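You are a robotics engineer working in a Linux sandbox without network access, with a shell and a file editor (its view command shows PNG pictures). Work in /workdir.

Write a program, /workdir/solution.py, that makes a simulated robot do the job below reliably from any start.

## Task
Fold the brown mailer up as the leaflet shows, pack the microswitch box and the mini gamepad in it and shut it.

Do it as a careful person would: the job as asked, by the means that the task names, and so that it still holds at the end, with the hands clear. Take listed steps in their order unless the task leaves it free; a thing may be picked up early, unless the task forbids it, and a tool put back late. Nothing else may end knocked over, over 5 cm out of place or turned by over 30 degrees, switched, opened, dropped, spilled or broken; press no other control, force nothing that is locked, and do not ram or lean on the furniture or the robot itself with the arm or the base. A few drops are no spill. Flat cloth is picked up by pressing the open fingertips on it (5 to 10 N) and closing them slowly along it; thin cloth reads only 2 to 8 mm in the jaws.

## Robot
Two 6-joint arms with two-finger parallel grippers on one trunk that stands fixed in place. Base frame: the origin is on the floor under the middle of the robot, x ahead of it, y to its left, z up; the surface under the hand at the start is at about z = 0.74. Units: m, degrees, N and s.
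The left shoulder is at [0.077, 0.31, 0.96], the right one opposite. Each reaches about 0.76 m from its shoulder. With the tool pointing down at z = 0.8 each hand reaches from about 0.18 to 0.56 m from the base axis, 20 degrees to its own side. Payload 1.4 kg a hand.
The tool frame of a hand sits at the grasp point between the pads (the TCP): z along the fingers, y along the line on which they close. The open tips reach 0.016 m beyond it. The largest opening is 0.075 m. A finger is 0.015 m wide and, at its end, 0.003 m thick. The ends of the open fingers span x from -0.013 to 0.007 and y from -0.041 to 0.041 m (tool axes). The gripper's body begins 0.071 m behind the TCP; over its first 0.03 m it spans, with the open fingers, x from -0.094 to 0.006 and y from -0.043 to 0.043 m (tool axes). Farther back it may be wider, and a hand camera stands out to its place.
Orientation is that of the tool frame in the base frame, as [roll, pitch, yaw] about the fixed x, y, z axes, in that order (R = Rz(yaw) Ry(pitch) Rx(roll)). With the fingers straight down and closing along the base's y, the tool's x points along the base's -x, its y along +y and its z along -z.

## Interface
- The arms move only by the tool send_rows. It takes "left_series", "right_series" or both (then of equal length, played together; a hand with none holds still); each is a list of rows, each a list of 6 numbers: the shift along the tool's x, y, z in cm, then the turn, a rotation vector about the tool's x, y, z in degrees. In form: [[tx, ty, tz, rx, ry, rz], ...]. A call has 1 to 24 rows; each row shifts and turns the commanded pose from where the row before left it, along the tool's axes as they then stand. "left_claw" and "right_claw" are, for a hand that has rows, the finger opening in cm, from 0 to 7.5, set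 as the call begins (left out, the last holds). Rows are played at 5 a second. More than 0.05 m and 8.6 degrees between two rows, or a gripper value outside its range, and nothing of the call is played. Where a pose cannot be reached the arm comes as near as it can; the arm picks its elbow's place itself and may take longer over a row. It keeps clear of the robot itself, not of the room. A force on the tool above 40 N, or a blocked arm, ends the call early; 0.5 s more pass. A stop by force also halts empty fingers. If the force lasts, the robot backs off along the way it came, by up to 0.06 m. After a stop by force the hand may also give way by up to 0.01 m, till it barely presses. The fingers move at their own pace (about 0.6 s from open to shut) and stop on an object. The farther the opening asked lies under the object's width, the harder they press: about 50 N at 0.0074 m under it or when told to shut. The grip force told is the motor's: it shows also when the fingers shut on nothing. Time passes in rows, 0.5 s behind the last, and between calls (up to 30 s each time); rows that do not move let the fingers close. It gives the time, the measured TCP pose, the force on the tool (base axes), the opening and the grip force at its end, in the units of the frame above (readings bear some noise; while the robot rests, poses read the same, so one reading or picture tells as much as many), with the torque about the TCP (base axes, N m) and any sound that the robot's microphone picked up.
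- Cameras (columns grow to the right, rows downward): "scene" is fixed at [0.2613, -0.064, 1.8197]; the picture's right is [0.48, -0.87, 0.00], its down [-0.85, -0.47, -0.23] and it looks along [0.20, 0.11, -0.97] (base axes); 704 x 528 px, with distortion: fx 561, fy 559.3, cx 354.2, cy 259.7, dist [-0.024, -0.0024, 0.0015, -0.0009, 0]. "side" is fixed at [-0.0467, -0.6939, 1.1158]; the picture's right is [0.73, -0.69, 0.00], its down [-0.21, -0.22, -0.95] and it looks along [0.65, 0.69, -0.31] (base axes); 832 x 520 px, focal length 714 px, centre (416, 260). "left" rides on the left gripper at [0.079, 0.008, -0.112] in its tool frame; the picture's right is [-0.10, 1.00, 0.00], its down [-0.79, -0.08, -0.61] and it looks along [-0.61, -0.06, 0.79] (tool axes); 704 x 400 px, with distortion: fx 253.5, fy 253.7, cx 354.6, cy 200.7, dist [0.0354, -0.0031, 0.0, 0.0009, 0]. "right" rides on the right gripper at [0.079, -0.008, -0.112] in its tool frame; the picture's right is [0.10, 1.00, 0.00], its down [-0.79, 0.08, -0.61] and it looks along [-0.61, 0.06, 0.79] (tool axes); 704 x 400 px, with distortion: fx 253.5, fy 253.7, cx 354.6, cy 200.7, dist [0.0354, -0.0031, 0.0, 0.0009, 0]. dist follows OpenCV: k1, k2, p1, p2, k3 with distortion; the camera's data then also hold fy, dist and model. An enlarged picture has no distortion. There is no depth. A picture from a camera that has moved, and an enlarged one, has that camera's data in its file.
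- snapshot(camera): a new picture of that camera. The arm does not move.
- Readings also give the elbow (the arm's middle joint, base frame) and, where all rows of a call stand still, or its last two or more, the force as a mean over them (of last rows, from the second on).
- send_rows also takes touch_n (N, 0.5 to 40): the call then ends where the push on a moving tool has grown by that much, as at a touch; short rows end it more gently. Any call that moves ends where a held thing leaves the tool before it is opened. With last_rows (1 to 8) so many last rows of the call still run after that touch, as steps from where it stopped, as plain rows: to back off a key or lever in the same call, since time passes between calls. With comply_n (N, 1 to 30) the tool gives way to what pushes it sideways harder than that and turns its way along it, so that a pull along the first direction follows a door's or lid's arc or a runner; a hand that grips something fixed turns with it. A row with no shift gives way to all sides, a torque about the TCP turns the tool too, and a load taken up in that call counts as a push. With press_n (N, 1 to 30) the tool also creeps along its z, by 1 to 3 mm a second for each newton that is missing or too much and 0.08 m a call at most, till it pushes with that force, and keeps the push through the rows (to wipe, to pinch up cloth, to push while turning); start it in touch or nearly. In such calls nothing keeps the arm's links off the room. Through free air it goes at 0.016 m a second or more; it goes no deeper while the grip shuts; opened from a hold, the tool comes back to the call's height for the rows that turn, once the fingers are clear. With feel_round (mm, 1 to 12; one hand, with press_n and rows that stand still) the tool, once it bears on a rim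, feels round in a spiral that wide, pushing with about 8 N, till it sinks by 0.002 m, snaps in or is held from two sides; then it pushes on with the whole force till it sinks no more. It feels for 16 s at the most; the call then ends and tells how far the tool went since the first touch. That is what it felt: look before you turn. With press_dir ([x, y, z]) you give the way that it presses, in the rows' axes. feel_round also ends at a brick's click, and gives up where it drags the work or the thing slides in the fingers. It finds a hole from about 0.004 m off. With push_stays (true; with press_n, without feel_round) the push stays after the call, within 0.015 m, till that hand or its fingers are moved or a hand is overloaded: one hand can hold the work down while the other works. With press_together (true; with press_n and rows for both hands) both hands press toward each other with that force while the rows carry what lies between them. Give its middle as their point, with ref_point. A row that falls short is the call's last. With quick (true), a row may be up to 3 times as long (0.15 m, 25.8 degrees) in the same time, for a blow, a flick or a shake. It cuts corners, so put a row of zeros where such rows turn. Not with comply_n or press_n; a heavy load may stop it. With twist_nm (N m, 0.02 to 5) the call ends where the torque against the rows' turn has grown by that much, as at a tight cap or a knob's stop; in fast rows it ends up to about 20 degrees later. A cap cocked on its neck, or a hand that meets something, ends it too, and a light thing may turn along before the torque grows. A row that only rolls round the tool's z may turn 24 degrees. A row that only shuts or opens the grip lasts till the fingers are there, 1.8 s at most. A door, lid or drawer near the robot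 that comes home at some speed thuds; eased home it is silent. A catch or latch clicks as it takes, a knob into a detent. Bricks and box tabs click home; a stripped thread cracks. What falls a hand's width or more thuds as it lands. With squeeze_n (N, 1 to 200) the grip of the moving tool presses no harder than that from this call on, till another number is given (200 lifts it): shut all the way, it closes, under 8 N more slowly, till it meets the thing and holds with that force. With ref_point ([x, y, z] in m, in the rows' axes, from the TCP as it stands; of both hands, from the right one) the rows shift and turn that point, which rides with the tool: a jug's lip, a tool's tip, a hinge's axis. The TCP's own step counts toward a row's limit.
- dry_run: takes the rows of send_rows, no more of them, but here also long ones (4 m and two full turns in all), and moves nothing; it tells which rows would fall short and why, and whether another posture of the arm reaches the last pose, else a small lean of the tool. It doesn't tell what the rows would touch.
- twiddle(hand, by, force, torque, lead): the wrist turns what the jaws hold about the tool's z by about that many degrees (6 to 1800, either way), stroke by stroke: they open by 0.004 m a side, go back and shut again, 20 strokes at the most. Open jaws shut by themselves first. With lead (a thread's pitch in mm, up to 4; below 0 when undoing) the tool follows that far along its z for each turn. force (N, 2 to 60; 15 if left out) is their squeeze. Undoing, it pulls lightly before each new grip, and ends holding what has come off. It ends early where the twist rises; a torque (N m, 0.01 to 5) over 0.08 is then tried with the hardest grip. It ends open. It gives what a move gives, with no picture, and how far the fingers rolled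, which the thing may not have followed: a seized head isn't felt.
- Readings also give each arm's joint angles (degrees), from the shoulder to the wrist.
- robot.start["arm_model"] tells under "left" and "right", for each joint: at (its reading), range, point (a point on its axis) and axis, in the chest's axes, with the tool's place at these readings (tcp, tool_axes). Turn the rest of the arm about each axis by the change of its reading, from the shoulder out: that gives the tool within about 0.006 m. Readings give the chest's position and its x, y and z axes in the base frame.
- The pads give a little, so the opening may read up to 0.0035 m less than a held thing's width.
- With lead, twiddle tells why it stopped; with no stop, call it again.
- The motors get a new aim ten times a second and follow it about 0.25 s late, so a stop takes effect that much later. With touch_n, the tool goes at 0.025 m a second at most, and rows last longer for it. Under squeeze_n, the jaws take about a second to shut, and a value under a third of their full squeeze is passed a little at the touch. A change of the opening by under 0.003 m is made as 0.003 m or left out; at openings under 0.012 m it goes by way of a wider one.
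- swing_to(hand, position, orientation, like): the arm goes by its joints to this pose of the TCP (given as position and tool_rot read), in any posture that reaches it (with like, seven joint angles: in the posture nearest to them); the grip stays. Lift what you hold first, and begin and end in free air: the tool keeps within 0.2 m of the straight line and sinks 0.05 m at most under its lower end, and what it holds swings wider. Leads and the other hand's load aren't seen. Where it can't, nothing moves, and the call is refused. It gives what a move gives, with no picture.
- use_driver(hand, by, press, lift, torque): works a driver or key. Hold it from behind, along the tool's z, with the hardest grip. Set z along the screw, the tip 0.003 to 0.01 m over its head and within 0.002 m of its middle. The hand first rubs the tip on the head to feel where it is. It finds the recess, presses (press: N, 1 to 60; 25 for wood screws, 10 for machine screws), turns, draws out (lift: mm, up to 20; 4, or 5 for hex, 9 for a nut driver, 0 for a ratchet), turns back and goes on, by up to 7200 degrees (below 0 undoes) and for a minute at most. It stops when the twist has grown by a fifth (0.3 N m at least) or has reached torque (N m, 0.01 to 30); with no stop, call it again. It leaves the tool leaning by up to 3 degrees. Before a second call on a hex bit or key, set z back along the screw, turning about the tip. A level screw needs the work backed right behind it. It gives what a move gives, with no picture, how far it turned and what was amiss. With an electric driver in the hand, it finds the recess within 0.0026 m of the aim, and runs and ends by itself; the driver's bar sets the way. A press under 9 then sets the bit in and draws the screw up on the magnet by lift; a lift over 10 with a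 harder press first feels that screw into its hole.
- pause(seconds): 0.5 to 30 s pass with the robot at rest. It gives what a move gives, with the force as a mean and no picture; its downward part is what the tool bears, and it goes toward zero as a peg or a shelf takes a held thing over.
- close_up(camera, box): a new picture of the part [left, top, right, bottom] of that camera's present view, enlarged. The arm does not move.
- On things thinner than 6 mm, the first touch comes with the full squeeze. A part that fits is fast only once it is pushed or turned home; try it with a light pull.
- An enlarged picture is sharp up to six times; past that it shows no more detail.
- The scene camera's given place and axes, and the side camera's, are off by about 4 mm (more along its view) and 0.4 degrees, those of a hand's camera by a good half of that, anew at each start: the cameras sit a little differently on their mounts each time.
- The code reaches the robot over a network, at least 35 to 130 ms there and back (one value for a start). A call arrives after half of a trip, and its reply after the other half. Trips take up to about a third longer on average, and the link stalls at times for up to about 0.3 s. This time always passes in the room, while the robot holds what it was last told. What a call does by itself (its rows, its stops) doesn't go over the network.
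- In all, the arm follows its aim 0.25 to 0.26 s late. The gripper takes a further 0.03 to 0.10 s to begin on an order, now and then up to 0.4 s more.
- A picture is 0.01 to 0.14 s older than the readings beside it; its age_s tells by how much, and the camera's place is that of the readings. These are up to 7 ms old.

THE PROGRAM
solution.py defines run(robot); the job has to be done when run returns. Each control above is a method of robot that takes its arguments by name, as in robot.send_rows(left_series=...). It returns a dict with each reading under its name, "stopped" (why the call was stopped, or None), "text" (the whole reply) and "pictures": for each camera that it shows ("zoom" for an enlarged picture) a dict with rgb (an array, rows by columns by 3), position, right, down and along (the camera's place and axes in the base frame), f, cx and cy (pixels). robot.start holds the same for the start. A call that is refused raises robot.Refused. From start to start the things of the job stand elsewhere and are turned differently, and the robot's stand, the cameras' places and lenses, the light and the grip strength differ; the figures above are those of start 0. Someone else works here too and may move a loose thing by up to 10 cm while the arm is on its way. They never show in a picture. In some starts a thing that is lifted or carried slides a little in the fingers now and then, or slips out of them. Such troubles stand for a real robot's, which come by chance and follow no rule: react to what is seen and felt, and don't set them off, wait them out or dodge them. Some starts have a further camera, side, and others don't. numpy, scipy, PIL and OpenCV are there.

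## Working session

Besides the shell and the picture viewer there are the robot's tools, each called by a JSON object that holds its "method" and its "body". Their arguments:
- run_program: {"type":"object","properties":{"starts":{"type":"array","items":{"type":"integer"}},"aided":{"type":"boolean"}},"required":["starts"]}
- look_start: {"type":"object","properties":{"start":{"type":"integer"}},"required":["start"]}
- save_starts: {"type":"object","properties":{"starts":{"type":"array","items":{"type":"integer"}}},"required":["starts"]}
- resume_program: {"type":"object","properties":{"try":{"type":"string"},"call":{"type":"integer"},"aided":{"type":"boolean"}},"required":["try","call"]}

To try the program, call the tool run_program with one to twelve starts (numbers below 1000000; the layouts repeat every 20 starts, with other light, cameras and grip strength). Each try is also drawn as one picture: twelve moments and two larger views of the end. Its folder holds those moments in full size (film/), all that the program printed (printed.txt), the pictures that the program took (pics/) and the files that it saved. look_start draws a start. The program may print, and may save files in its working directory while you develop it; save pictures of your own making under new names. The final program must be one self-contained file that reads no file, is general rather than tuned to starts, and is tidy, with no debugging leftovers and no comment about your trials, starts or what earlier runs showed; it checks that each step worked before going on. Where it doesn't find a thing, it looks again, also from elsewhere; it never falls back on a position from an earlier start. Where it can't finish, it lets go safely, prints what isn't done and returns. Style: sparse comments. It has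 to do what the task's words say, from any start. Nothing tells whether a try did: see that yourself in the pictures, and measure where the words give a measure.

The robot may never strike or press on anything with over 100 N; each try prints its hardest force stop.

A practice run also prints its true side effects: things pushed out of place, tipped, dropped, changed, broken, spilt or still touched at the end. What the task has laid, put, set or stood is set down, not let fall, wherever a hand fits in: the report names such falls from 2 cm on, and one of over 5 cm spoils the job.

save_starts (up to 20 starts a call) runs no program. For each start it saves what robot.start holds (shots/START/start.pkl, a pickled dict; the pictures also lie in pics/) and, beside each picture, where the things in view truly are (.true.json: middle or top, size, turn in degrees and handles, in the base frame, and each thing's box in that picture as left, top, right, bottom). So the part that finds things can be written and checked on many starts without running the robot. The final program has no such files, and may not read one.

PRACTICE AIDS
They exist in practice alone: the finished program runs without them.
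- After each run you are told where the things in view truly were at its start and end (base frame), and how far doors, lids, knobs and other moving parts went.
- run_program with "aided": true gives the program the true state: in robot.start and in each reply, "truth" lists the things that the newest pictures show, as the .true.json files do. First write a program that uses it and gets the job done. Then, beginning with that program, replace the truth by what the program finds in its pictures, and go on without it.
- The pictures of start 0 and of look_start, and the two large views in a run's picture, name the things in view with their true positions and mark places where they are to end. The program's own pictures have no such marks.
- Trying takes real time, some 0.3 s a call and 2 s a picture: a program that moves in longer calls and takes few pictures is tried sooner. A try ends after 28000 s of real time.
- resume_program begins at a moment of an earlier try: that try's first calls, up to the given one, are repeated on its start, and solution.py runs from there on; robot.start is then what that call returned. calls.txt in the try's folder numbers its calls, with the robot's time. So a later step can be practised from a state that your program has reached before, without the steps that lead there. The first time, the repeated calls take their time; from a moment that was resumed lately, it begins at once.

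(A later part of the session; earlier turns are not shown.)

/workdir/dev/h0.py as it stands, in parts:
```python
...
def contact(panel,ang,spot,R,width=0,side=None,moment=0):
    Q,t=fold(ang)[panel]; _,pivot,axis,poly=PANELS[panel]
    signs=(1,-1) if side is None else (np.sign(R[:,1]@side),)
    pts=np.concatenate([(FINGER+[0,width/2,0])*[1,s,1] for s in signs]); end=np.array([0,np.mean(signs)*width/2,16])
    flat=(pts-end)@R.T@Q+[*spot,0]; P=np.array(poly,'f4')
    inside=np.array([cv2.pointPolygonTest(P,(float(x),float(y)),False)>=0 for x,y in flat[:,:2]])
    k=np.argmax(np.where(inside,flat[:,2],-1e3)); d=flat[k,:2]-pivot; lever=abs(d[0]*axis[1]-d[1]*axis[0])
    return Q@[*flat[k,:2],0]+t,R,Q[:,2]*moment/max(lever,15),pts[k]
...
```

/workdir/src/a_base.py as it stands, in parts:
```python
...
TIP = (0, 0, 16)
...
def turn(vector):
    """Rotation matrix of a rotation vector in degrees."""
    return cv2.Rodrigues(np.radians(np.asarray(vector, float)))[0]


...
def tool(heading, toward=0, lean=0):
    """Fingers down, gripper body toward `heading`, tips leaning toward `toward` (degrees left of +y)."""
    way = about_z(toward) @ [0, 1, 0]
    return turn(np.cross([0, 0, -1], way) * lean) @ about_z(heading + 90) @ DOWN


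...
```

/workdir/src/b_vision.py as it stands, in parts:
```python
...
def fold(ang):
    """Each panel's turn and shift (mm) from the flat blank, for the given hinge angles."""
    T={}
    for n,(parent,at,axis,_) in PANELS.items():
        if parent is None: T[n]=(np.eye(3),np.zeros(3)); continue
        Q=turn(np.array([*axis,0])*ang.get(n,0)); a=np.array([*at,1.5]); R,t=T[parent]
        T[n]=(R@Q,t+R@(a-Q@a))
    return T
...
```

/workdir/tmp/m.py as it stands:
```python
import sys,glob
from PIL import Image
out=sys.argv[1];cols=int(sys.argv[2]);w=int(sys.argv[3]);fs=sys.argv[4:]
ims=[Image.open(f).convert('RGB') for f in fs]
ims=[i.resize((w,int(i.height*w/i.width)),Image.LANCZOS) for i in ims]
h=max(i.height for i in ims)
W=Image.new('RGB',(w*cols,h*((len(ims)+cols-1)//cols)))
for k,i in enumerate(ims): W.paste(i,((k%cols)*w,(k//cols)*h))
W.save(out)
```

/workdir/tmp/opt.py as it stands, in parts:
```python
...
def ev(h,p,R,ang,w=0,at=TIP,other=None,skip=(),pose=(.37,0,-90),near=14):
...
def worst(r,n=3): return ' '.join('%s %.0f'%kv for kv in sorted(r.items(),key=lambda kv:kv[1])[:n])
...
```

View /workdir/tmp/a.png

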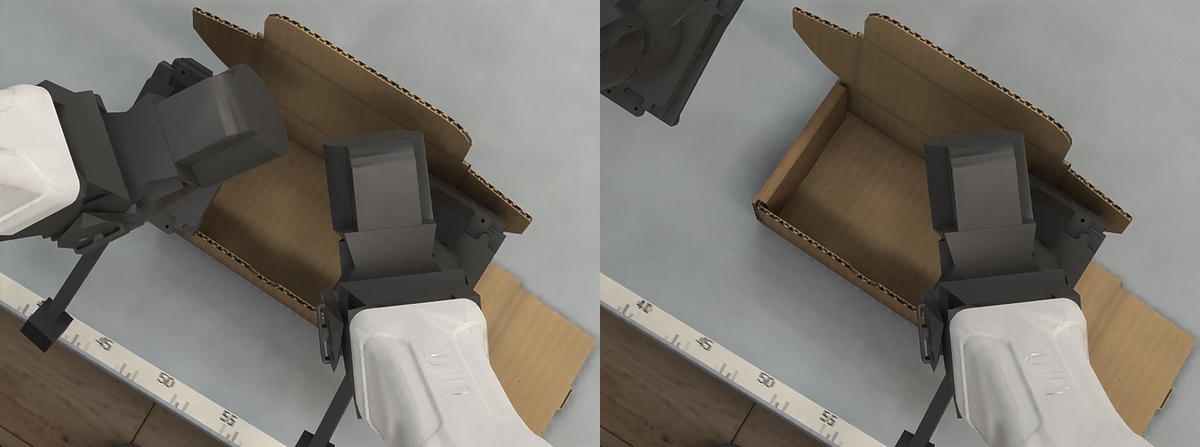

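```bash
cd /workdir
cat > tmp/t.py <<'E'
exec(open('/workdir/tmp/opt.py').read())
exec(open('/workdir/dev/h0.py').read())
pose=(.39,0,-90)
BOX=dict(back=89,front=89,**{k+s:v for s in 'LR' for k,v in dict(bear=90,fear=90,outer=90,top=80,inner=100).items()})
L=('left',(-40,-51.5,28),tool(-90,-90,36),2,np.array(TIP,float))
for a,g in ((0,(-30,60,58)),(45,(-30,60,58)),(90,(-15,40,52)),(125,(0,15,50)),(155,(0,0,50)),(175,(0,0,50)),(175,(0,0,60)),(175,(0,20,60)),(175,(60,30,60))):
    ang=dict(BOX,wingR=a); c=contact('wingR',ang,(76.7+36,170),tool(*g))
    print(a,c[0],c[3],worst(ev('right',c[0],c[1],ang,at=c[3],other=L,skip=('wingR',),pose=pose),4))
B=dict(BOX,wingR=88,wingL=88)
for l in (0,25,45):
  for il in (0,25):
    ang=dict(B,lid=l); Q,t=fold(ang)['tuck']; R=turn([l,0,0])@tool(90,90,il); O=('right',Q@[25,232,1.5]+t,R,2,np.array(TIP,float))
    print('pinch',l,il,worst(ev(*O[:3],ang,2,skip=('tuck',),pose=pose),3))
for g in ((0,-90,45),(0,-70,45),(-45,-90,45),(-90,-90,40),(30,-70,50)):
    c=contact('lid',ang,(-20,155),tool(*g)); print('A',g,worst(ev('left',c[0],c[1],ang,at=c[3],other=O,skip=('lid',),pose=pose),3))
for ga,gb in (((0,-90,45),(0,60,45)),((0,-80,45),(90,60,45)),((0,-80,45),(30,60,45))):
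  for l,tau in ((86,0),(72,72),(53,118),(70,103)):
    ang=dict(B,lid=l,tuck=tau); a=contact('lid',ang,(-12,150),tool(*ga)); b=contact('tuck',ang,(12,240),tool(*gb))
    print(gb,l,tau,b[0],worst(ev('right',b[0],b[1],ang,at=b[3],other=('left',a[0],a[1],0,a[3]),skip=('tuck',),pose=pose),3),'|',worst(ev('left',a[0],a[1],ang,at=a[3],skip=('lid',),pose=pose),2))
E
python3 tmp/t.py
```

```text
0 [126.  55. 131.] [ 6.  0. -6.] lid:finger 32 tuck:finger 39 ik 44 back:finger 58
45 [104.  29. 122.] [ 6.  2. 16.] lid:finger 37 ik 42 tuck:finger 43 back:finger 60
90 [ 78.  13. 119.] [ 6.  2. 16.] lid:finger 30 ik 34 tuck:finger 35 topR:finger 61
125 [ 59.  25. 125.] [-6.  2. 16.] tuck:finger 26 lid:finger 28 ik 42 arm 50
155 [ 45.  37. 125.] [-6.  2. 16.] tuck:finger 16 lid:finger 17 arm 20 ik 55
175 [ 39.  49. 125.] [-6.  2. 16.] tuck:finger 4 lid:finger 5 arm 15 ik 56
175 [ 39.  49. 125.] [-6.  2. 16.] arm 8 lid:finger 8 tuck:finger 13 ik 49
175 [ 44.  49. 124.] [-6. -2. 16.] lid:finger 6 tuck:finger 9 outerR:cam 37 innerR:cam 37
175 [ 38.  49. 125.] [-6. -2. 16.] lid:finger 10 tuck:finger 16 arm 34 ik 38
pinch 0 0 ik -27 lid:finger 31 wingR:finger 60
pinch 0 25 ik 23 lid:finger 31 wingR:finger 54
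pinch 25 0 lid:finger 31 ik 39 wingR:finger 60
pinch 25 25 lid:finger 31 wingR:finger 54 ik 63
pinch 45 0 lid:finger 31 ik 49 wingR:finger 60
pinch 45 25 lid:finger 31 ik 37 wingR:finger 54
A (0, -90, 45) wingL:finger 20 tuck:cam 30 back:finger 40
A (0, -70, 45) wingL:finger 12 tuck:finger 22 back:finger 43
A (-45, -90, 45) tuck:finger 26 wingL:finger 29 back:finger 45
A (-90, -90, 40) tuck:body 14 wingL:body 19 arm 47
A (30, -70, 50) wingL:finger 7 tuck:finger 13 back:finger 40
(0, 60, 45) 86 0 [ 13. -81.  74.] chest 14 lid:finger 24 front:finger 25 | back:finger 21 wingL:finger 29
(0, 60, 45) 72 72 [ 14. -58.  73.] lid:finger 4 wingR:finger 22 front:finger 23 | wingL:finger 28 back:finger 28
(0, 60, 45) 53 118 [ 37. -27. 121.] lid:finger 7 wingR:finger 21 front:finger 31 | wingL:finger 24 back:finger 34
(0, 60, 45) 70 103 [ 37. -42.  95.] lid:finger 6 front:finger 10 wingR:finger 18 | wingL:finger 28 back:finger 29
(90, 60, 45) 86 0 [ 16. -77.  73.] ik 31 lid:finger 33 front:finger 34 | back:finger 25 wingL:finger 29
(90, 60, 45) 72 72 [ 17. -61.  69.] front:finger 22 lid:finger 24 ik 33 | wingL:finger 27 back:finger 31
(90, 60, 45) 53 118 [ 17. -33.  90.] lid:finger 10 wingR:body 30 front:finger 38 | wingL:finger 21 back:finger 35
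(90, 60, 45) 70 103 [ 17. -46.  64.] lid:finger 9 front:finger 12 wingR:finger 27 | wingL:finger 26 back:finger 32
(30, 60, 45) 86 0 [ 15. -79.  74.] lid:finger 27 front:finger 28 chest 30 | back:finger 25 wingL:finger 29
(30, 60, 45) 72 72 [ 12. -57.  74.] lid:finger 8 front:finger 19 wingR:body 29 | wingL:finger 27 back:finger 31
(30, 60, 45) 53 118 [ 20. -28. 120.] lid:finger 8 wingR:body 25 front:finger 30 | wingL:finger 21 back:finger 35
(30, 60, 45) 70 103 [ 21. -42.  96.] front:finger 6 lid:finger 9 wingR:body 23 | wingL:finger 26 back:finger 32
```

```bash
cd /workdir && ls && cat mk.py && cat show.sh && wc -l src/* dev/*
```

```text
dev
mk.py
mk.sh
pics
rec.pkl
runs
shots
show.sh
solution.py
src
start0
tmp
import sys,glob,base64,pickle,subprocess,os
# mk.py script[,script..] [run ck]
st=''
if len(sys.argv)>2:
    d=glob.glob(f'runs/{int(sys.argv[2]):03d}_*')[0]; raw=open(f'{d}/ck_{sys.argv[3]}.pkl','rb').read(); st=base64.b64encode(raw).decode(); print(os.path.basename(d),'call',pickle.loads(raw)['n'])
s=''.join(open(f).read()+'\n\n' for f in sorted(glob.glob('src/[a-d]_*.py')))+''.join(open(f'dev/{n}.py').read() for n in sys.argv[1].split(','))+f'\nSTATE="{st}"\n'
open('solution.py','w').write(s)
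subprocess.run(['python3','-c',"import runpy; runpy.run_path('/workdir/solution.py')"],cwd='/tmp')
d=$(ls -d runs/* | tail -1); echo $d; cat $d/log.txt; p=$(ls $d/pics/*.png 2>/dev/null | grep -v /000_ | tail -${1:-4}); [ -n "$p" ] && python3 tmp/m.py tmp/a.png ${2:-2} ${3:-500} $p
  246 src/a_base.py
  108 src/b_vision.py
   83 src/c_job.py
   53 src/d_dev.py
   24 dev/e1.py
   21 dev/e2.py
   38 dev/e3.py
   35 dev/e4.py
   32 dev/e5.py
   30 dev/e6.py
   17 dev/f1.py
   20 dev/f2.py
   15 dev/f3.py
   41 dev/g1.py
   42 dev/g2.py
   64 dev/g3.py
   40 dev/h0.py
   23 dev/h1.py
   14 dev/h2.py
   36 dev/h3.py
   11 dev/h4.py
   27 dev/kin.py
   67 dev/lib0.py
   30 dev/lib1.py
   64 dev/model.py
    1 dev/s.py
 1182 total
```

```bash
cd /workdir && cat src/a_base.py src/c_job.py src/d_dev.py
```

```text
import cv2
import numpy as np
from scipy.optimize import least_squares
from scipy.spatial.transform import Rotation

TABLE = 0.74
HANDS = ('left', 'right')
SIDE = {'left': -1, 'right': 1}
TIP = (0, 0, 16)
DOWN = np.diag([-1., 1, -1])


class Failed(Exception):
    pass


def turn(vector):
    """Rotation matrix of a rotation vector in degrees."""
    return cv2.Rodrigues(np.radians(np.asarray(vector, float)))[0]


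def about_z(angle):
    return turn([0, 0, angle])


def turn_of(R):
    return Rotation.from_matrix(R).as_rotvec(degrees=True)


def polar(angle):
    return np.array([np.cos(np.radians(angle)), np.sin(np.radians(angle))])


def wrap(angle, period=360):
    return (angle + period / 2) % period - period / 2


def tool(heading, toward=0, lean=0):
    """Fingers down, gripper body toward `heading`, tips leaning toward `toward` (degrees left of +y)."""
    way = about_z(toward) @ [0, 1, 0]
    return turn(np.cross([0, 0, -1], way) * lean) @ about_z(heading + 90) @ DOWN


class Arm:
    """Kinematics of one arm, and how its true pose differs from its readings."""
    JOINTS = [0, 1, 3, 4, 5, 6]
    SERVO = np.degrees(1 / np.array([80, 80, 80, 11, 11, 11.]))
    MOST_STRAIN = 9.5
    FLEX = np.array([.04, .04, .04, .8, .9, .6])
    # joint offsets, camera mount (mm, degrees), arm mount (mm, degrees)
    SPREAD = np.array([1.] * 3 + [3.] * 3 + [2.] * 3 + [.25] * 3 + [1.5] * 3 + [.6] * 3)

    def __init__(self, model, chest):
        pick = lambda key: np.array(model[key], float)[self.JOINTS]
        self.at, self.limits, self.points = pick('at'), pick('range'), pick('point') + chest
        self.axes = pick('axis') / np.linalg.norm(pick('axis'), axis=1)[:, None]
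        self.tcp = np.array(model['tcp']) + chest
        u, _, v = np.linalg.svd(np.array(model['tool_axes']).T)
        self.R = u @ v
        self.error = np.zeros(18)

    def forward(self, q):
        R, t, points, axes = np.eye(3), np.zeros(3), [], []
        for point, axis, angle in zip(self.points, self.axes, q - self.at):
            points.append(R @ point + t)
            axes.append(R @ axis)
            Q = turn(axis * angle)
            R, t = R @ Q, t + R @ (point - Q @ point)
        return R @ self.tcp + t, R @ self.R, np.array(points), np.array(axes)

    def inverse(self, p, R):
        """Joint angles for a pose, and their distance from the limits (negative if out of reach)."""
        side = -np.sign(self.points[0, 1])
        wrist = p - .19 * R[:, 2] - self.points[0]
        swing = np.degrees(np.arctan2(wrist[1], wrist[0]))
        roll = wrap(swing - np.degrees(np.arctan2(-R[1, 0], -R[0, 0])))
        q = np.array([side * swing, 35, 90, 40, 90, np.clip(side * roll, -100, 100)])
        for _ in range(40):
            a, A, points, axes = self.forward(q)
            miss = np.r_[p - a, .2 * np.radians(turn_of(R @ A.T))]
            if np.linalg.norm(miss) < 1e-4:
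                return q, np.abs(q[:, None] - self.limits).min()
            J = np.vstack([np.cross(axes, a - points).T, .2 * axes.T])
            step = np.degrees(np.linalg.solve(J.T @ J + 2e-5 * np.eye(6), J.T @ miss))
            q = np.clip(q + step * min(1, 25 / np.abs(step).max()), *self.limits.T)
        return q, -1e3 * np.linalg.norm(miss)

    def sag(self, q):
        p, R, points, axes = self.forward(q)
        weights = [(1, 10, points[2]), (2, 10, points[2:4].mean(0)), (3, 4.5, points[4]),
                   (4, 4, points[5]), (5, 7, p - R @ [.02, 0, .13])]
        torque = sum(-w * np.cross(axes, at - points)[:, 2] * (np.arange(6) <= k) for k, w, at in weights)
        return self.FLEX * (torque - [0, 9, 5, .3, 0, 0])

    def true_pose(self, q, error=None, sag=None):
        e = self.error if error is None else error
        p, R = self.forward(q + e[:6] + (self.sag(q) if sag is None else sag))[:2]
        Q = turn(e[15:])
        return self.points[0] + Q @ (p - self.points[0]) + e[12:15] / 1e3, Q @ R

    def command(self, p, R, force=(0, 0, 0), at=None):
        """The pose to command so that the tool truly stands at (p, R) and pushes with `force`."""
        Q = turn(self.error[15:]).T
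        home = lambda x: self.points[0] + Q @ (x - self.error[12:15] / 1e3 - self.points[0])
        q, margin = self.inverse(home(p), Q @ R)
        _, _, points, axes = self.forward(q)
        torque = np.cross(axes, home(p if at is None else at) - points) @ np.asarray(force, float)
        strain = torque * (self.SERVO + self.FLEX)
        q = q - self.error[:6] - self.sag(q) + strain * min(1, self.MOST_STRAIN / (np.abs(strain).max() + 1e-9))
        if margin >= 0:
            margin = min((q - self.limits[:, 0]).min(), (self.limits[:, 1] - q).min())
        return (*self.forward(q)[:2], margin)


def project(cam, P):
    d = np.asarray(P, float) - cam['position']
    z = np.maximum(d @ cam['along'], 1e-3)
    x, y = np.clip(d @ cam['right'] / z, -3, 3), np.clip(d @ cam['down'] / z, -3, 3)
    if cam.get('dist') is not None:
        k1, k2, p1, p2, k3 = cam['dist']
        r = np.minimum(x * x + y * y, 4)
        x, y = x * k + 2 * p1 * x * y + p2 * (r + 2 * x * x), y * k + p1 * (r + 2 * y * y) + 2 * p2 * x * y
    return np.stack([cam['f'] * x + cam['cx'], cam.get('fy', cam['f']) * y + cam['cy']], -1)


def axes_of(cam):
    return np.column_stack([cam['right'], cam['down'], cam['along']])


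def posed(cam, position, axes):
    return dict(cam, position=position, right=axes[:, 0], down=axes[:, 1], along=axes[:, 2])


def nudged(cam, x):
    return posed(cam, cam['position'] + x[:3] / 1e3, turn(x[3:]) @ axes_of(cam))


class Rig:
    """The robot, with moves and pictures in true coordinates."""

    def __init__(self, robot):
        self.robot = robot
        self.last = robot.start
        chest = np.array(self.last['chest position'])
        self.arms = {h: Arm(self.last['arm_model'][h], chest) for h in HANDS}
        self.aim = {h: self.reading(h) for h in HANDS}
        self.fixed = {n: c for n, c in self.last['pictures'].items() if n not in HANDS}
        self.mounts = {n: np.zeros(6) for n in self.fixed}
        self.heard = ''

    def reading(self, hand):
        R = Rotation.from_euler('xyz', self.last[hand + '_tool_rot'], degrees=True).as_matrix()
        return np.array(self.last[hand + '_position'], float), R

    def joints(self, hand):
        return np.array(self.last[hand + '_joint angles'], float)[Arm.JOINTS]

    def pose(self, hand):
        arm, q = self.arms[hand], self.joints(hand)
        strain = np.clip(arm.inverse(*self.aim[hand])[0] - q, -15, 15)
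        return arm.true_pose(q - strain * Arm.FLEX / Arm.SERVO)

    def width(self, hand):
        return 1e3 * self.last[hand + '_width']

    def rows(self, ways, step, swing):
        out = {h: [] for h in ways}
        now = {h: self.aim[h] for h in ways}
        for i in range(max(map(len, ways.values()))):
            goal = {h: way[min(i, len(way) - 1)][:2] for h, way in ways.items()}
            spin = {h: turn_of(now[h][1].T @ goal[h][1]) for h in ways}
            n = max(max(1e3 * np.linalg.norm(goal[h][0] - now[h][0]) / step, np.linalg.norm(spin[h]) / swing)
                    for h in ways)
            n = max(1, int(np.ceil(n)))
            for h in ways:
                shift, R = (goal[h][0] - now[h][0]) / n, now[h][1]
                for _ in range(n):
                    out[h].append([float(v) for v in (*(100 * R.T @ shift), *(spin[h] / n))])
                    R = R @ turn(spin[h] / n)
            now = goal
        return out

    def move(self, ways, step=35, swing=8, claws=None, again=0, **options):
        """Play each hand's way (commanded poses). Returns False where a force stopped it."""
        ways = {h: way if isinstance(way, list) else [way] for h, way in ways.items()}
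        for h, way in ways.items():
            if any(len(w) > 2 and w[2] < 0 for w in way):
                raise Failed(f'the {h} hand cannot reach its place')
        rows = self.rows(ways, step, swing)
        options.update({h + '_claw': mm / 10 for h, mm in (claws or {}).items()})
        for i in range(0, len(next(iter(rows.values()))), 24):
            self.last = self.robot.send_rows(**{h + '_series': r[i:i + 24] for h, r in rows.items()}, **options)
            self.heard += self.last['text']
            short = 'out of reach' in self.last['text']
            if self.last['stopped'] or short:
                for h in ways:
                    self.aim[h] = self.reading(h)
                if short:
                    raise Failed('an arm could not follow its way')
                if again and 'left the tool' in self.last['text']:
                    return self.move({h: way[-1] for h, way in ways.items()}, step, swing, again=again - 1)
                return False
        for h, way in ways.items():
            self.aim[h] = way[-1][:2]
        return True

    def grip(self, hand, mm, **options):
        self.move({hand: [self.aim[hand]] * 2}, claws={hand: mm}, **options)

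    def raw_picture(self, name, box=None):
        if box is None:
            cam = self.robot.snapshot(camera=name)['pictures'][name]
        else:
            cam = self.robot.close_up(camera=name, box=box)['pictures']['zoom']
        cam = {k: np.array(v) if isinstance(v, list) else v for k, v in cam.items()}
        cam['name'] = name
        if name in HANDS:
            p, R = self.reading(name)
            cam['mount'] = R.T @ (cam['position'] - p), R.T @ axes_of(cam)
            cam['joints'] = self.joints(name)
        return cam

    def corrected(self, cam, error=None, sag=None):
        name = cam['name']
        if name not in HANDS:
            return nudged(cam, self.mounts[name] if error is None else error)
        e = self.arms[name].error if error is None else error
        p, R = self.arms[name].true_pose(cam['joints'], e, sag)
        return posed(cam, p + R @ (cam['mount'][0] + e[6:9] / 1e3), R @ turn(e[9:12]) @ cam['mount'][1])

    def zoom_box(self, name, centre, size):
        cam = self.fixed[name]
        (u, v), (high, wide) = project(cam, centre), cam['rgb'].shape[:2]
        w = min(size * cam['f'] / ((centre - cam['position']) @ cam['along']), wide) / 2
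        h = w * high / wide
        u, v = np.clip(u, w, wide - w), np.clip(v, h, high - h)
        return [int(u - w), int(v - h), int(u + w), int(v + h)]

    def picture(self, name, centre=None, size=None):
        return self.corrected(self.raw_picture(name, None if centre is None else self.zoom_box(name, centre, size)))


def jaw(R, width, side, x=0, z=16):
    """The tool's point at the tip of that finger which lies toward `side`."""
    return np.array([x, np.sign(R[:, 1] @ np.array(side, float)) * width / 2, z])
class Job:
    def __init__(self, rig):
        self.rig = rig
        self.pose = np.array([.36, 0, -90.])

    def world(self, p):
        return placed(self.pose, np.asarray(p, float))

    def aim(self, hand, p, R, force=(0, 0, 0), at=TIP):
        """Command that puts the tool's point `at` on p, all in the mailer's frame (mm, N)."""
        Q, point = about_z(self.pose[2]), self.world(p)
        return self.rig.arms[hand].command(point - Q @ R @ at / 1e3, Q @ R, Q @ force, point)

    def tip(self, hand, at=TIP):
        p, R = self.rig.pose(hand)
        return about_z(self.pose[2]).T @ (1e3 * (p - self.world([0, 0, 0])) + R @ at)

    def parked(self, hand):
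        return self.rig.arms[hand].command(np.array([.3, -.36 * SIDE[hand], .96]), DOWN)

    def survey(self):
        rig = self.rig
        rig.move({h: self.parked(h) for h in HANDS}, claws={h: 75 for h in HANDS})
        self.pose = rig.robot.pose()
        views = [rig.raw_picture(n, rig.zoom_box(n, self.world([0, 70, 0]), .7)) for n in rig.fixed]
        centre = self.world([0, 30, 0])
        for x, y, z, heading, toward, lean in ((.30, .17, .90, 30, 0, 0), (.28, .13, .88, 10, 45, 30), (.36, .20, .86, 50, 90, 35),
                                               (.42, .22, .90, 100, 90, 15), (.40, .12, .88, 130, 20, 20)):
            Q = about_z(-90)
            goal = {h: rig.arms[h].command(np.array([x + (centre[0] - .4) / 2, centre[1] - s * (y + .06), z]), Q @ tool(s * heading, s * toward, lean))
                    for h, s in SIDE.items()}
            log([round(g[2]) for g in goal.values()])
            rig.move({h: [g] * 2 for h, g in goal.items() if g[2] > 2})
            views += [rig.raw_picture(h) for h, g in goal.items() if g[2] > 2]
        self.pose = calibrate(rig, views, self.pose)
        self.shift = self.pose - rig.robot.pose()
        log('shift', self.shift)

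    def locate(self):
        self.pose = self.rig.robot.pose() + self.shift

    def hold(self, hand, p, R, force, high=70):
        rig, p = self.rig, np.array([*p, 4.])
        rig.move({hand: [self.aim(hand, p + [0, 0, z], R) for z in (high, 12)]}, claws={hand: 0})
        rig.move({hand: self.aim(hand, p, R, (0, 0, -6))}, step=4)
        self.spot = hand, self.tip(hand), R
        rig.move({hand: self.pressing(force)}, step=5, swing=3)

    def pressing(self, force):
        hand, p, R = self.spot
        return self.aim(hand, p, R, force)

    def release(self, z=70):
        hand, p, R = self.spot
        self.rig.move({hand: [self.aim(hand, p + [0, 0, dz], R) for dz in (0, z)]}, step=20)

    def drag(self, goal):
        """Slide the flat blank to `goal` under two pressing fingertips."""
        rig, start = self.rig, self.pose.copy()
        ahead = np.clip(1e3 * (.33 - min(start[0], goal[0])), -20, 85)
        across = about_z(wrap(goal[2] - start[2]) / 2)
        spots = {h: across @ [s * 85, 0, 4] + [0, ahead, 0] for h, s in SIDE.items()}
        R = {h: about_z(-90) @ tool(s * 40, s * 75, 22) for h, s in SIDE.items()}
        arm = lambda h, p, force: rig.arms[h].command(p - R[h] @ TIP / 1e3, R[h], force, p)
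        tip = lambda h: rig.pose(h)[0] + rig.pose(h)[1] @ TIP / 1e3
        rig.move({h: [arm(h, self.world(spots[h] + [0, 0, z]), (0, 0, 0)) for z in (70, 12)] for h in HANDS},
                 claws={h: 0 for h in HANDS})
        rig.move({h: arm(h, self.world(spots[h]), (0, 0, -4)) for h in HANDS}, step=4)
        spots = {h: self.tip(h) for h in HANDS}
        extra = {h: np.zeros(3) for h in HANDS}
        for u in (.5, 1, 1, 1):
            ways = {}
            for h in HANDS:
                to = placed(start + u * (goal - start), spots[h])
                gap = (to - tip(h)) * [1, 1, 0]
                pull = 3 * gap / max(np.linalg.norm(gap), .008)
                ways[h] = arm(h, to, pull + [0, 0, -4])
            rig.move(ways, step=8)
            log('drag',[np.round(1e3*(placed(start + u * (goal - start), spots[h])-tip(h))) for h in HANDS],rig.robot.show())
        here = {h: tip(h) for h in HANDS}
        rig.move({h: arm(h, here[h], (0, 0, 0)) for h in HANDS}, step=6)
        rig.move({h: arm(h, here[h] + [0, 0, .06], (0, 0, 0)) for h in HANDS})
        self.pose = goal
import pickle,base64,traceback
np.set_printoptions(precision=3, suppress=True, linewidth=200)
LOG=open('log.txt','w')
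def log(*a): print(*a,file=LOG,flush=True)
SHORT={'front wall':'front','back wall':'back','lid':'lid','tuck flap':'tuck'}
for n,w in (('R','right'),('L','left')):
    for k,v in (('front ear','fear'),('back ear','bear'),('lid wing','wing'),('outer wall','outer'),('wall top','top'),('inner wall','inner')): SHORT[w+' '+k]=v+n
class Spy:
    def __init__(s,robot,n): s.r=robot; s.start=robot.start; s.n=n; s.Refused=robot.Refused; s.T={}; s.note(robot.start)
    def note(s,r):
        s.fresh={t['name']:t for t in r.get('truth',[])}; s.T.update(s.fresh)
        x=[l for l in r['text'].split('\n') if not l.startswith(('t:','left_','right_','chest','left joints allow','right joints allow','stops so far'))]
        if 'pictures' not in r or not r['pictures']:
            if x: log('   >>',' / '.join(x)[:400])
    def __getattr__(s,k):
        def call(**a):
            r=getattr(s.r,k)(**a); s.n+=1; s.note(r); return r
        return call
    def angles(s,fresh=False): return {SHORT[n[13:]]:t['now'] for n,t in (s.fresh if fresh else s.T).items() if 'now' in t}
    def pose(s):
        m=s.T['brown mailer']; yaw=m['yaw']
        if m['tilt']>3:
            a=s.T['brown mailer back wall']['axis']; yaw=np.degrees(np.arctan2(a[1],a[0]))
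            return np.array([*(np.array(s.T['brown mailer back wall']['pivot'][:2])-51.5e-3*polar(yaw+90)),yaw])
        P=[(t['pivot'],PANELS[SHORT[n[13:]]][1]) for n,t in s.fresh.items() if 'now' in t and PANELS[SHORT[n[13:]]][0]=='base']
        if len(P)>=3:
            a=np.array([complex(*p[0][:2]) for p in P]); b=np.array([complex(*p[1]) for p in P]); y=np.degrees(np.angle(np.sum((a-a.mean())*np.conj(b-b.mean()))))
            yaw=np.clip(y,yaw-.5,yaw+.5)
        return np.array(m['centre'][:2]+[yaw])
    def show(s):
        m=s.fresh.get('brown mailer')
        return ' '.join('%s=%.0f'%kv for kv in sorted(s.angles(True).items()) if abs(kv[1])>=1)+(' | %.3f %.3f %.0f%s'%(*m['centre'][:2],m['yaw'],' tilt %d'%m['tilt'] if m['tilt'] else '') if m else '')
def save(job,tag):
    rig=job.rig
    st=dict(T=rig.robot.T,n=rig.robot.n,aim=rig.aim,err={h:rig.arms[h].error for h in HANDS},mounts=rig.mounts,fixed={n:{k:(v.shape if k=='rgb' else v) for k,v in c.items() if k not in('br','lum')} for n,c in rig.fixed.items()},job={k:v for k,v in job.__dict__.items() if k!='rig'})
    pickle.dump(st,open(f'ck_{tag}.pkl','wb')); log('== checkpoint',tag,rig.robot.n,rig.last['t'],rig.robot.show())
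def begin(robot):
    st=pickle.loads(base64.b64decode(STATE)) if STATE else None
    rig=Rig(Spy(robot,st['n'] if st else 0)); job=Job(rig)
    if st:
        rig.robot.T={**st.get('T',{}),**rig.robot.T}; rig.aim=st['aim']; rig.mounts=st['mounts']; job.__dict__.update(st['job'])
        rig.fixed={n:dict(c,rgb=np.zeros(c['rgb'],'u1')) for n,c in st['fixed'].items()}
        for h in HANDS: rig.arms[h].error=st['err'][h]
    return job
def rep(job,h,tag='',at=TIP):
    rig=job.rig
    log(tag,h[0],np.round(job.tip(h,at),0),'F',np.round(-about_z(job.pose[2]).T@rig.last[h+'_ft_force'],0),'w%.0f'%rig.width(h),rig.robot.show())
def see(job,cam='side',p=(0,0,40),size=.4): job.rig.picture(cam,job.world(p),size)
def run(robot):
    job=begin(robot)
    try: script(job)
    except Exception: log(traceback.format_exc()[-400:])
    save(job,'end')
```

```bash
cd /workdir && cat src/b_vision.py
```

```text
def mirrored(half):
    return half + [(-x, y) for x, y in half[::-1]]
def arc_points(cx, cy, r, angles):
    return [(cx + r*np.cos(np.radians(a)), cy + r*np.sin(np.radians(a))) for a in angles]
EAR=[(84.8,55),(128.5,55),(132.5,59),(132.5,93.5),(108,107.5),(84.8,107.5)]
PANELS={'base':(None,None,None,mirrored([(88.2,-51.5),(88.2,51.5)])),
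 'front':('base',(0,-51.5),(-1,0),mirrored(arc_points(0,-110.5,11,(70,35,0))+[(85.5,-110.5),(85.5,-51.5)])),
 'back':('base',(0,51.5),(1,0),mirrored([(85.5,51.5),(85.5,110.6)])),
 'lid':('back',(0,110.6),(1,0),mirrored([(78,110.6),(78,209.8)])),
 'tuck':('lid',(0,209.8),(1,0),mirrored([(72,209.8)]+arc_points(50,241.5,22,(0,30,60,90))))}
for s,n in ((1,'R'),(-1,'L')):
    for name,parent,x,poly in (('fear','front',84.8,[(x,-y) for x,y in EAR]),('bear','back',84.8,EAR),
        ('wing','lid',76.7,[(76.7,113),(90,116),(104,126),(127,156),(127,187),(78,203.5),(76.7,203.5)]),
        ('outer','base',88.2,[(88.2,-53),(147.4,-53),(147.4,53),(88.2,53)]),
        ('top','outer'+n,147.4,[(147.4,-48.5),(154.1,-48.5),(154.1,48.5),(147.4,48.5)]),
        ('inner','top'+n,154.1,[(154.1,-48.5),(211.5,-46),(211.5,-8),(214,-8),(214,8),(211.5,8),(211.5,46),(154.1,48.5)])):
        PANELS[name+n]=(parent,(s*x,0),(0,-s),[(s*u,v) for u,v in poly])
def fold(ang):
    """Each panel's turn and shift (mm) from the flat blank, for the given hinge angles."""
    T={}
    for n,(parent,at,axis,_) in PANELS.items():
        if parent is None: T[n]=(np.eye(3),np.zeros(3)); continue
        Q=turn(np.array([*axis,0])*ang.get(n,0)); a=np.array([*at,1.5]); R,t=T[parent]
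        T[n]=(R@Q,t+R@(a-Q@a))
    return T
def edge_samples(gap=4.):
    out={}
    for n,(_,_,_,poly) in PANELS.items():
        P=np.array(poly,float)
        if cv2.contourArea(P.astype('f4'),True)<0: P=P[::-1]
        pts,tan=[],[]
        for a,b in zip(P,np.roll(P,-1,0)):
            L=np.linalg.norm(b-a); k=int(L/gap)
            for u in (np.arange(k)+.5)/max(k,1): pts.append([*(a+u*(b-a)),1.5]); tan.append([*((b-a)/L),0])
        out[n]=(np.array(pts),np.array(tan))
    return out
EDGES=edge_samples()
def placed(pose,P):
    return (P@about_z(pose[2]).T)/1e3+[pose[0],pose[1],.74]
def silhouette(cam,pose,ang,scale=1):
    m=np.zeros([k*scale for k in cam['rgb'].shape[:2]],'u1'); T=fold(ang)
    for n,(_,_,_,poly) in PANELS.items():
        P=np.array(poly,float); P=np.concatenate([np.linspace(a,b,4,endpoint=False) for a,b in zip(P,np.roll(P,-1,0))])
        for z in (0,1.5,3):
            W=placed(pose,np.c_[P,np.full(len(P),z)]@T[n][0].T+T[n][1])
            W=W[(W-cam['position'])@cam['along']>.02]
            if len(W)>2: cv2.fillPoly(m,[np.clip((project(cam,W)*scale+(scale-1)/2)*16,-1e6,1e6).astype('i4')],1,shift=4)
    return m
def sample(img,uv):
    uv=np.asarray(uv,'f4'); f=uv.reshape(-1,uv.shape[-2],2)
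    return cv2.remap(img,f[...,0].copy(),f[...,1].copy(),cv2.INTER_LINEAR,borderMode=cv2.BORDER_REPLICATE).reshape(uv.shape[:-1]+img.shape[2:])
def outline(cam,pose,ang):
    """Points on the mailer's outline in this picture: panel, flat place, pixel, outward direction."""
    T=fold(ang); m=silhouette(cam,pose,ang).astype('f4'); H,W=m.shape; names,flat,pix,nor=[],[],[],[]
    for n,(P,t) in EDGES.items():
        pr=lambda X:project(cam,placed(pose,X@T[n][0].T+T[n][1]))
        uv=pr(P); d=pr(P+.5*t)-uv; o=np.c_[d[:,1],-d[:,0]]; o/=np.linalg.norm(o,axis=1)[:,None]+1e-9
        o*=np.sign(np.sum((pr(P+.5*np.c_[t[:,1],-t[:,0],t[:,2]])-uv)*o,1))[:,None]
        X=P.copy(); X[:,2]+=1.5*np.sign(np.sum((pr(P+[0,0,1])-uv)*o,1)); uv=pr(X)
        front=(placed(pose,X@T[n][0].T+T[n][1])-cam['position'])@cam['along']>.03
        ok=front&(uv>4).all(1)&(uv<[W-5,H-5]).all(1)
        ok&=sample(m,uv[:,None]+np.array([2.5,4,6])[:,None]*o[:,None]).max(1)<.3
        names+=[n]*ok.sum(); flat.append(X[ok]); pix.append(uv[ok]); nor.append(o[ok])
    return np.array(names),np.concatenate(flat),np.concatenate(pix),np.concatenate(nor)
def brownness(rgb):
    f=cv2.GaussianBlur(rgb.astype('f4'),(0,0),.7); return (f[...,0]-f[...,2])/(f.sum(2)+30),f.mean(2)
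def search(cam,uv,o,w):
    if 'br' not in cam: cam['br'],cam['lum']=brownness(cam['rgb'])
    s=np.arange(-w-3,w+3.1,.5); L=uv[:,None]+s[:,None]*o[:,None]
    c=sample(cam['br'],L); lum=sample(cam['lum'],L)
    g=(c[:,:-12]+c[:,2:-10]+c[:,4:-8]-c[:,8:-4]-c[:,10:-2]-c[:,12:])/3
    g=g*(lum[:,12:]>.5*lum[:,:-12])*(c[:,:-12]>.08)
    k=np.clip((g*(1-.3*(s[6:-6]/w)**2)).argmax(1),1,g.shape[1]-2); i=np.arange(len(k))
    a,b,d=g[i,k-1],g[i,k],g[i,k+1]
    return s[6:-6][k]+.5*np.clip(.5*(a-d)/np.minimum(a-2*b+d,-1e-6),-1,1),b>.06
def pnp(cam,pose):
    x=np.zeros(6); cam['br'],cam['lum']=brownness(cam['rgb'])
    for w in (25,20,14,10,6,4,3,3):
        n,X,uv,o=outline(nudged(cam,x),pose,{}); d,ok=search(cam,uv,o,w)
        X,uv,o,d=X[ok],uv[ok],o[ok],d[ok]; Wp=placed(pose,X)
        r=least_squares(lambda x:np.r_[np.sum((project(nudged(cam,x),Wp)-uv)*o,1)-d,x/np.r_[10,10,10,4,4,4]*w*.3],x,loss='cauchy',f_scale=w*.15); x=r.x
    return x,r.fun[:-6],X,uv,o,d,np.linalg.inv(r.jac.T@r.jac)

def calibrate(rig,views,pose):
    seen=[]
    for cam in views:
        c=rig.corrected(cam); x,res=pnp(c,pose)[:2]
        if len(res)>100 and np.median(abs(res))<.6:
            c=nudged(c,x); Q=about_z(pose[2]).T
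            seen.append((cam,Q@(c['position']-[*pose[:2],TABLE]),Q@axes_of(c),rig.arms[cam['name']].sag(cam['joints']) if cam['name'] in HANDS else None))
    names=list(HANDS)+list(rig.fixed); spread=[Arm.SPREAD]*2+[np.array([4,4,4,.4,.4,.4])]*len(rig.fixed)
    cut=np.cumsum([3]+[len(s) for s in spread])
    def parts(u): return pose+u[:3]*[.01,.01,1],{n:u[a:b]*s for n,s,a,b in zip(names,spread,cut,cut[1:])}
    def miss(u):
        at,errors=parts(u); Q=about_z(at[2]); out=[]
        for cam,p,R,sag in seen:
            c=rig.corrected(cam,errors[cam['name']],sag); w=turn_of(axes_of(c)@(Q@R).T)
            d=c['position']-[*at[:2],TABLE]-Q@p; far=cam['name'] not in HANDS
            if far: d=d+np.cross(np.radians(w),-Q@p); out+=[d*1e3/[.5,.5,3],w/[.5,.5,.1]]
            else: out+=[d*1e3/.7,w/.14]
        return np.concatenate(out+[u[3:]])
    r=least_squares(miss,np.zeros(cut[-1]),loss='soft_l1',f_scale=2)
    at,errors=parts(r.x)
    for n,e in errors.items():
        if n in HANDS: rig.arms[n].error=e
        else: rig.mounts[n]=e
    log('calib',len(seen),len(views),at,np.round(r.fun[:6*len(seen)].reshape(-1,6).std(0),2),{n:np.round(e,1) for n,e in errors.items()})
    return at
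```

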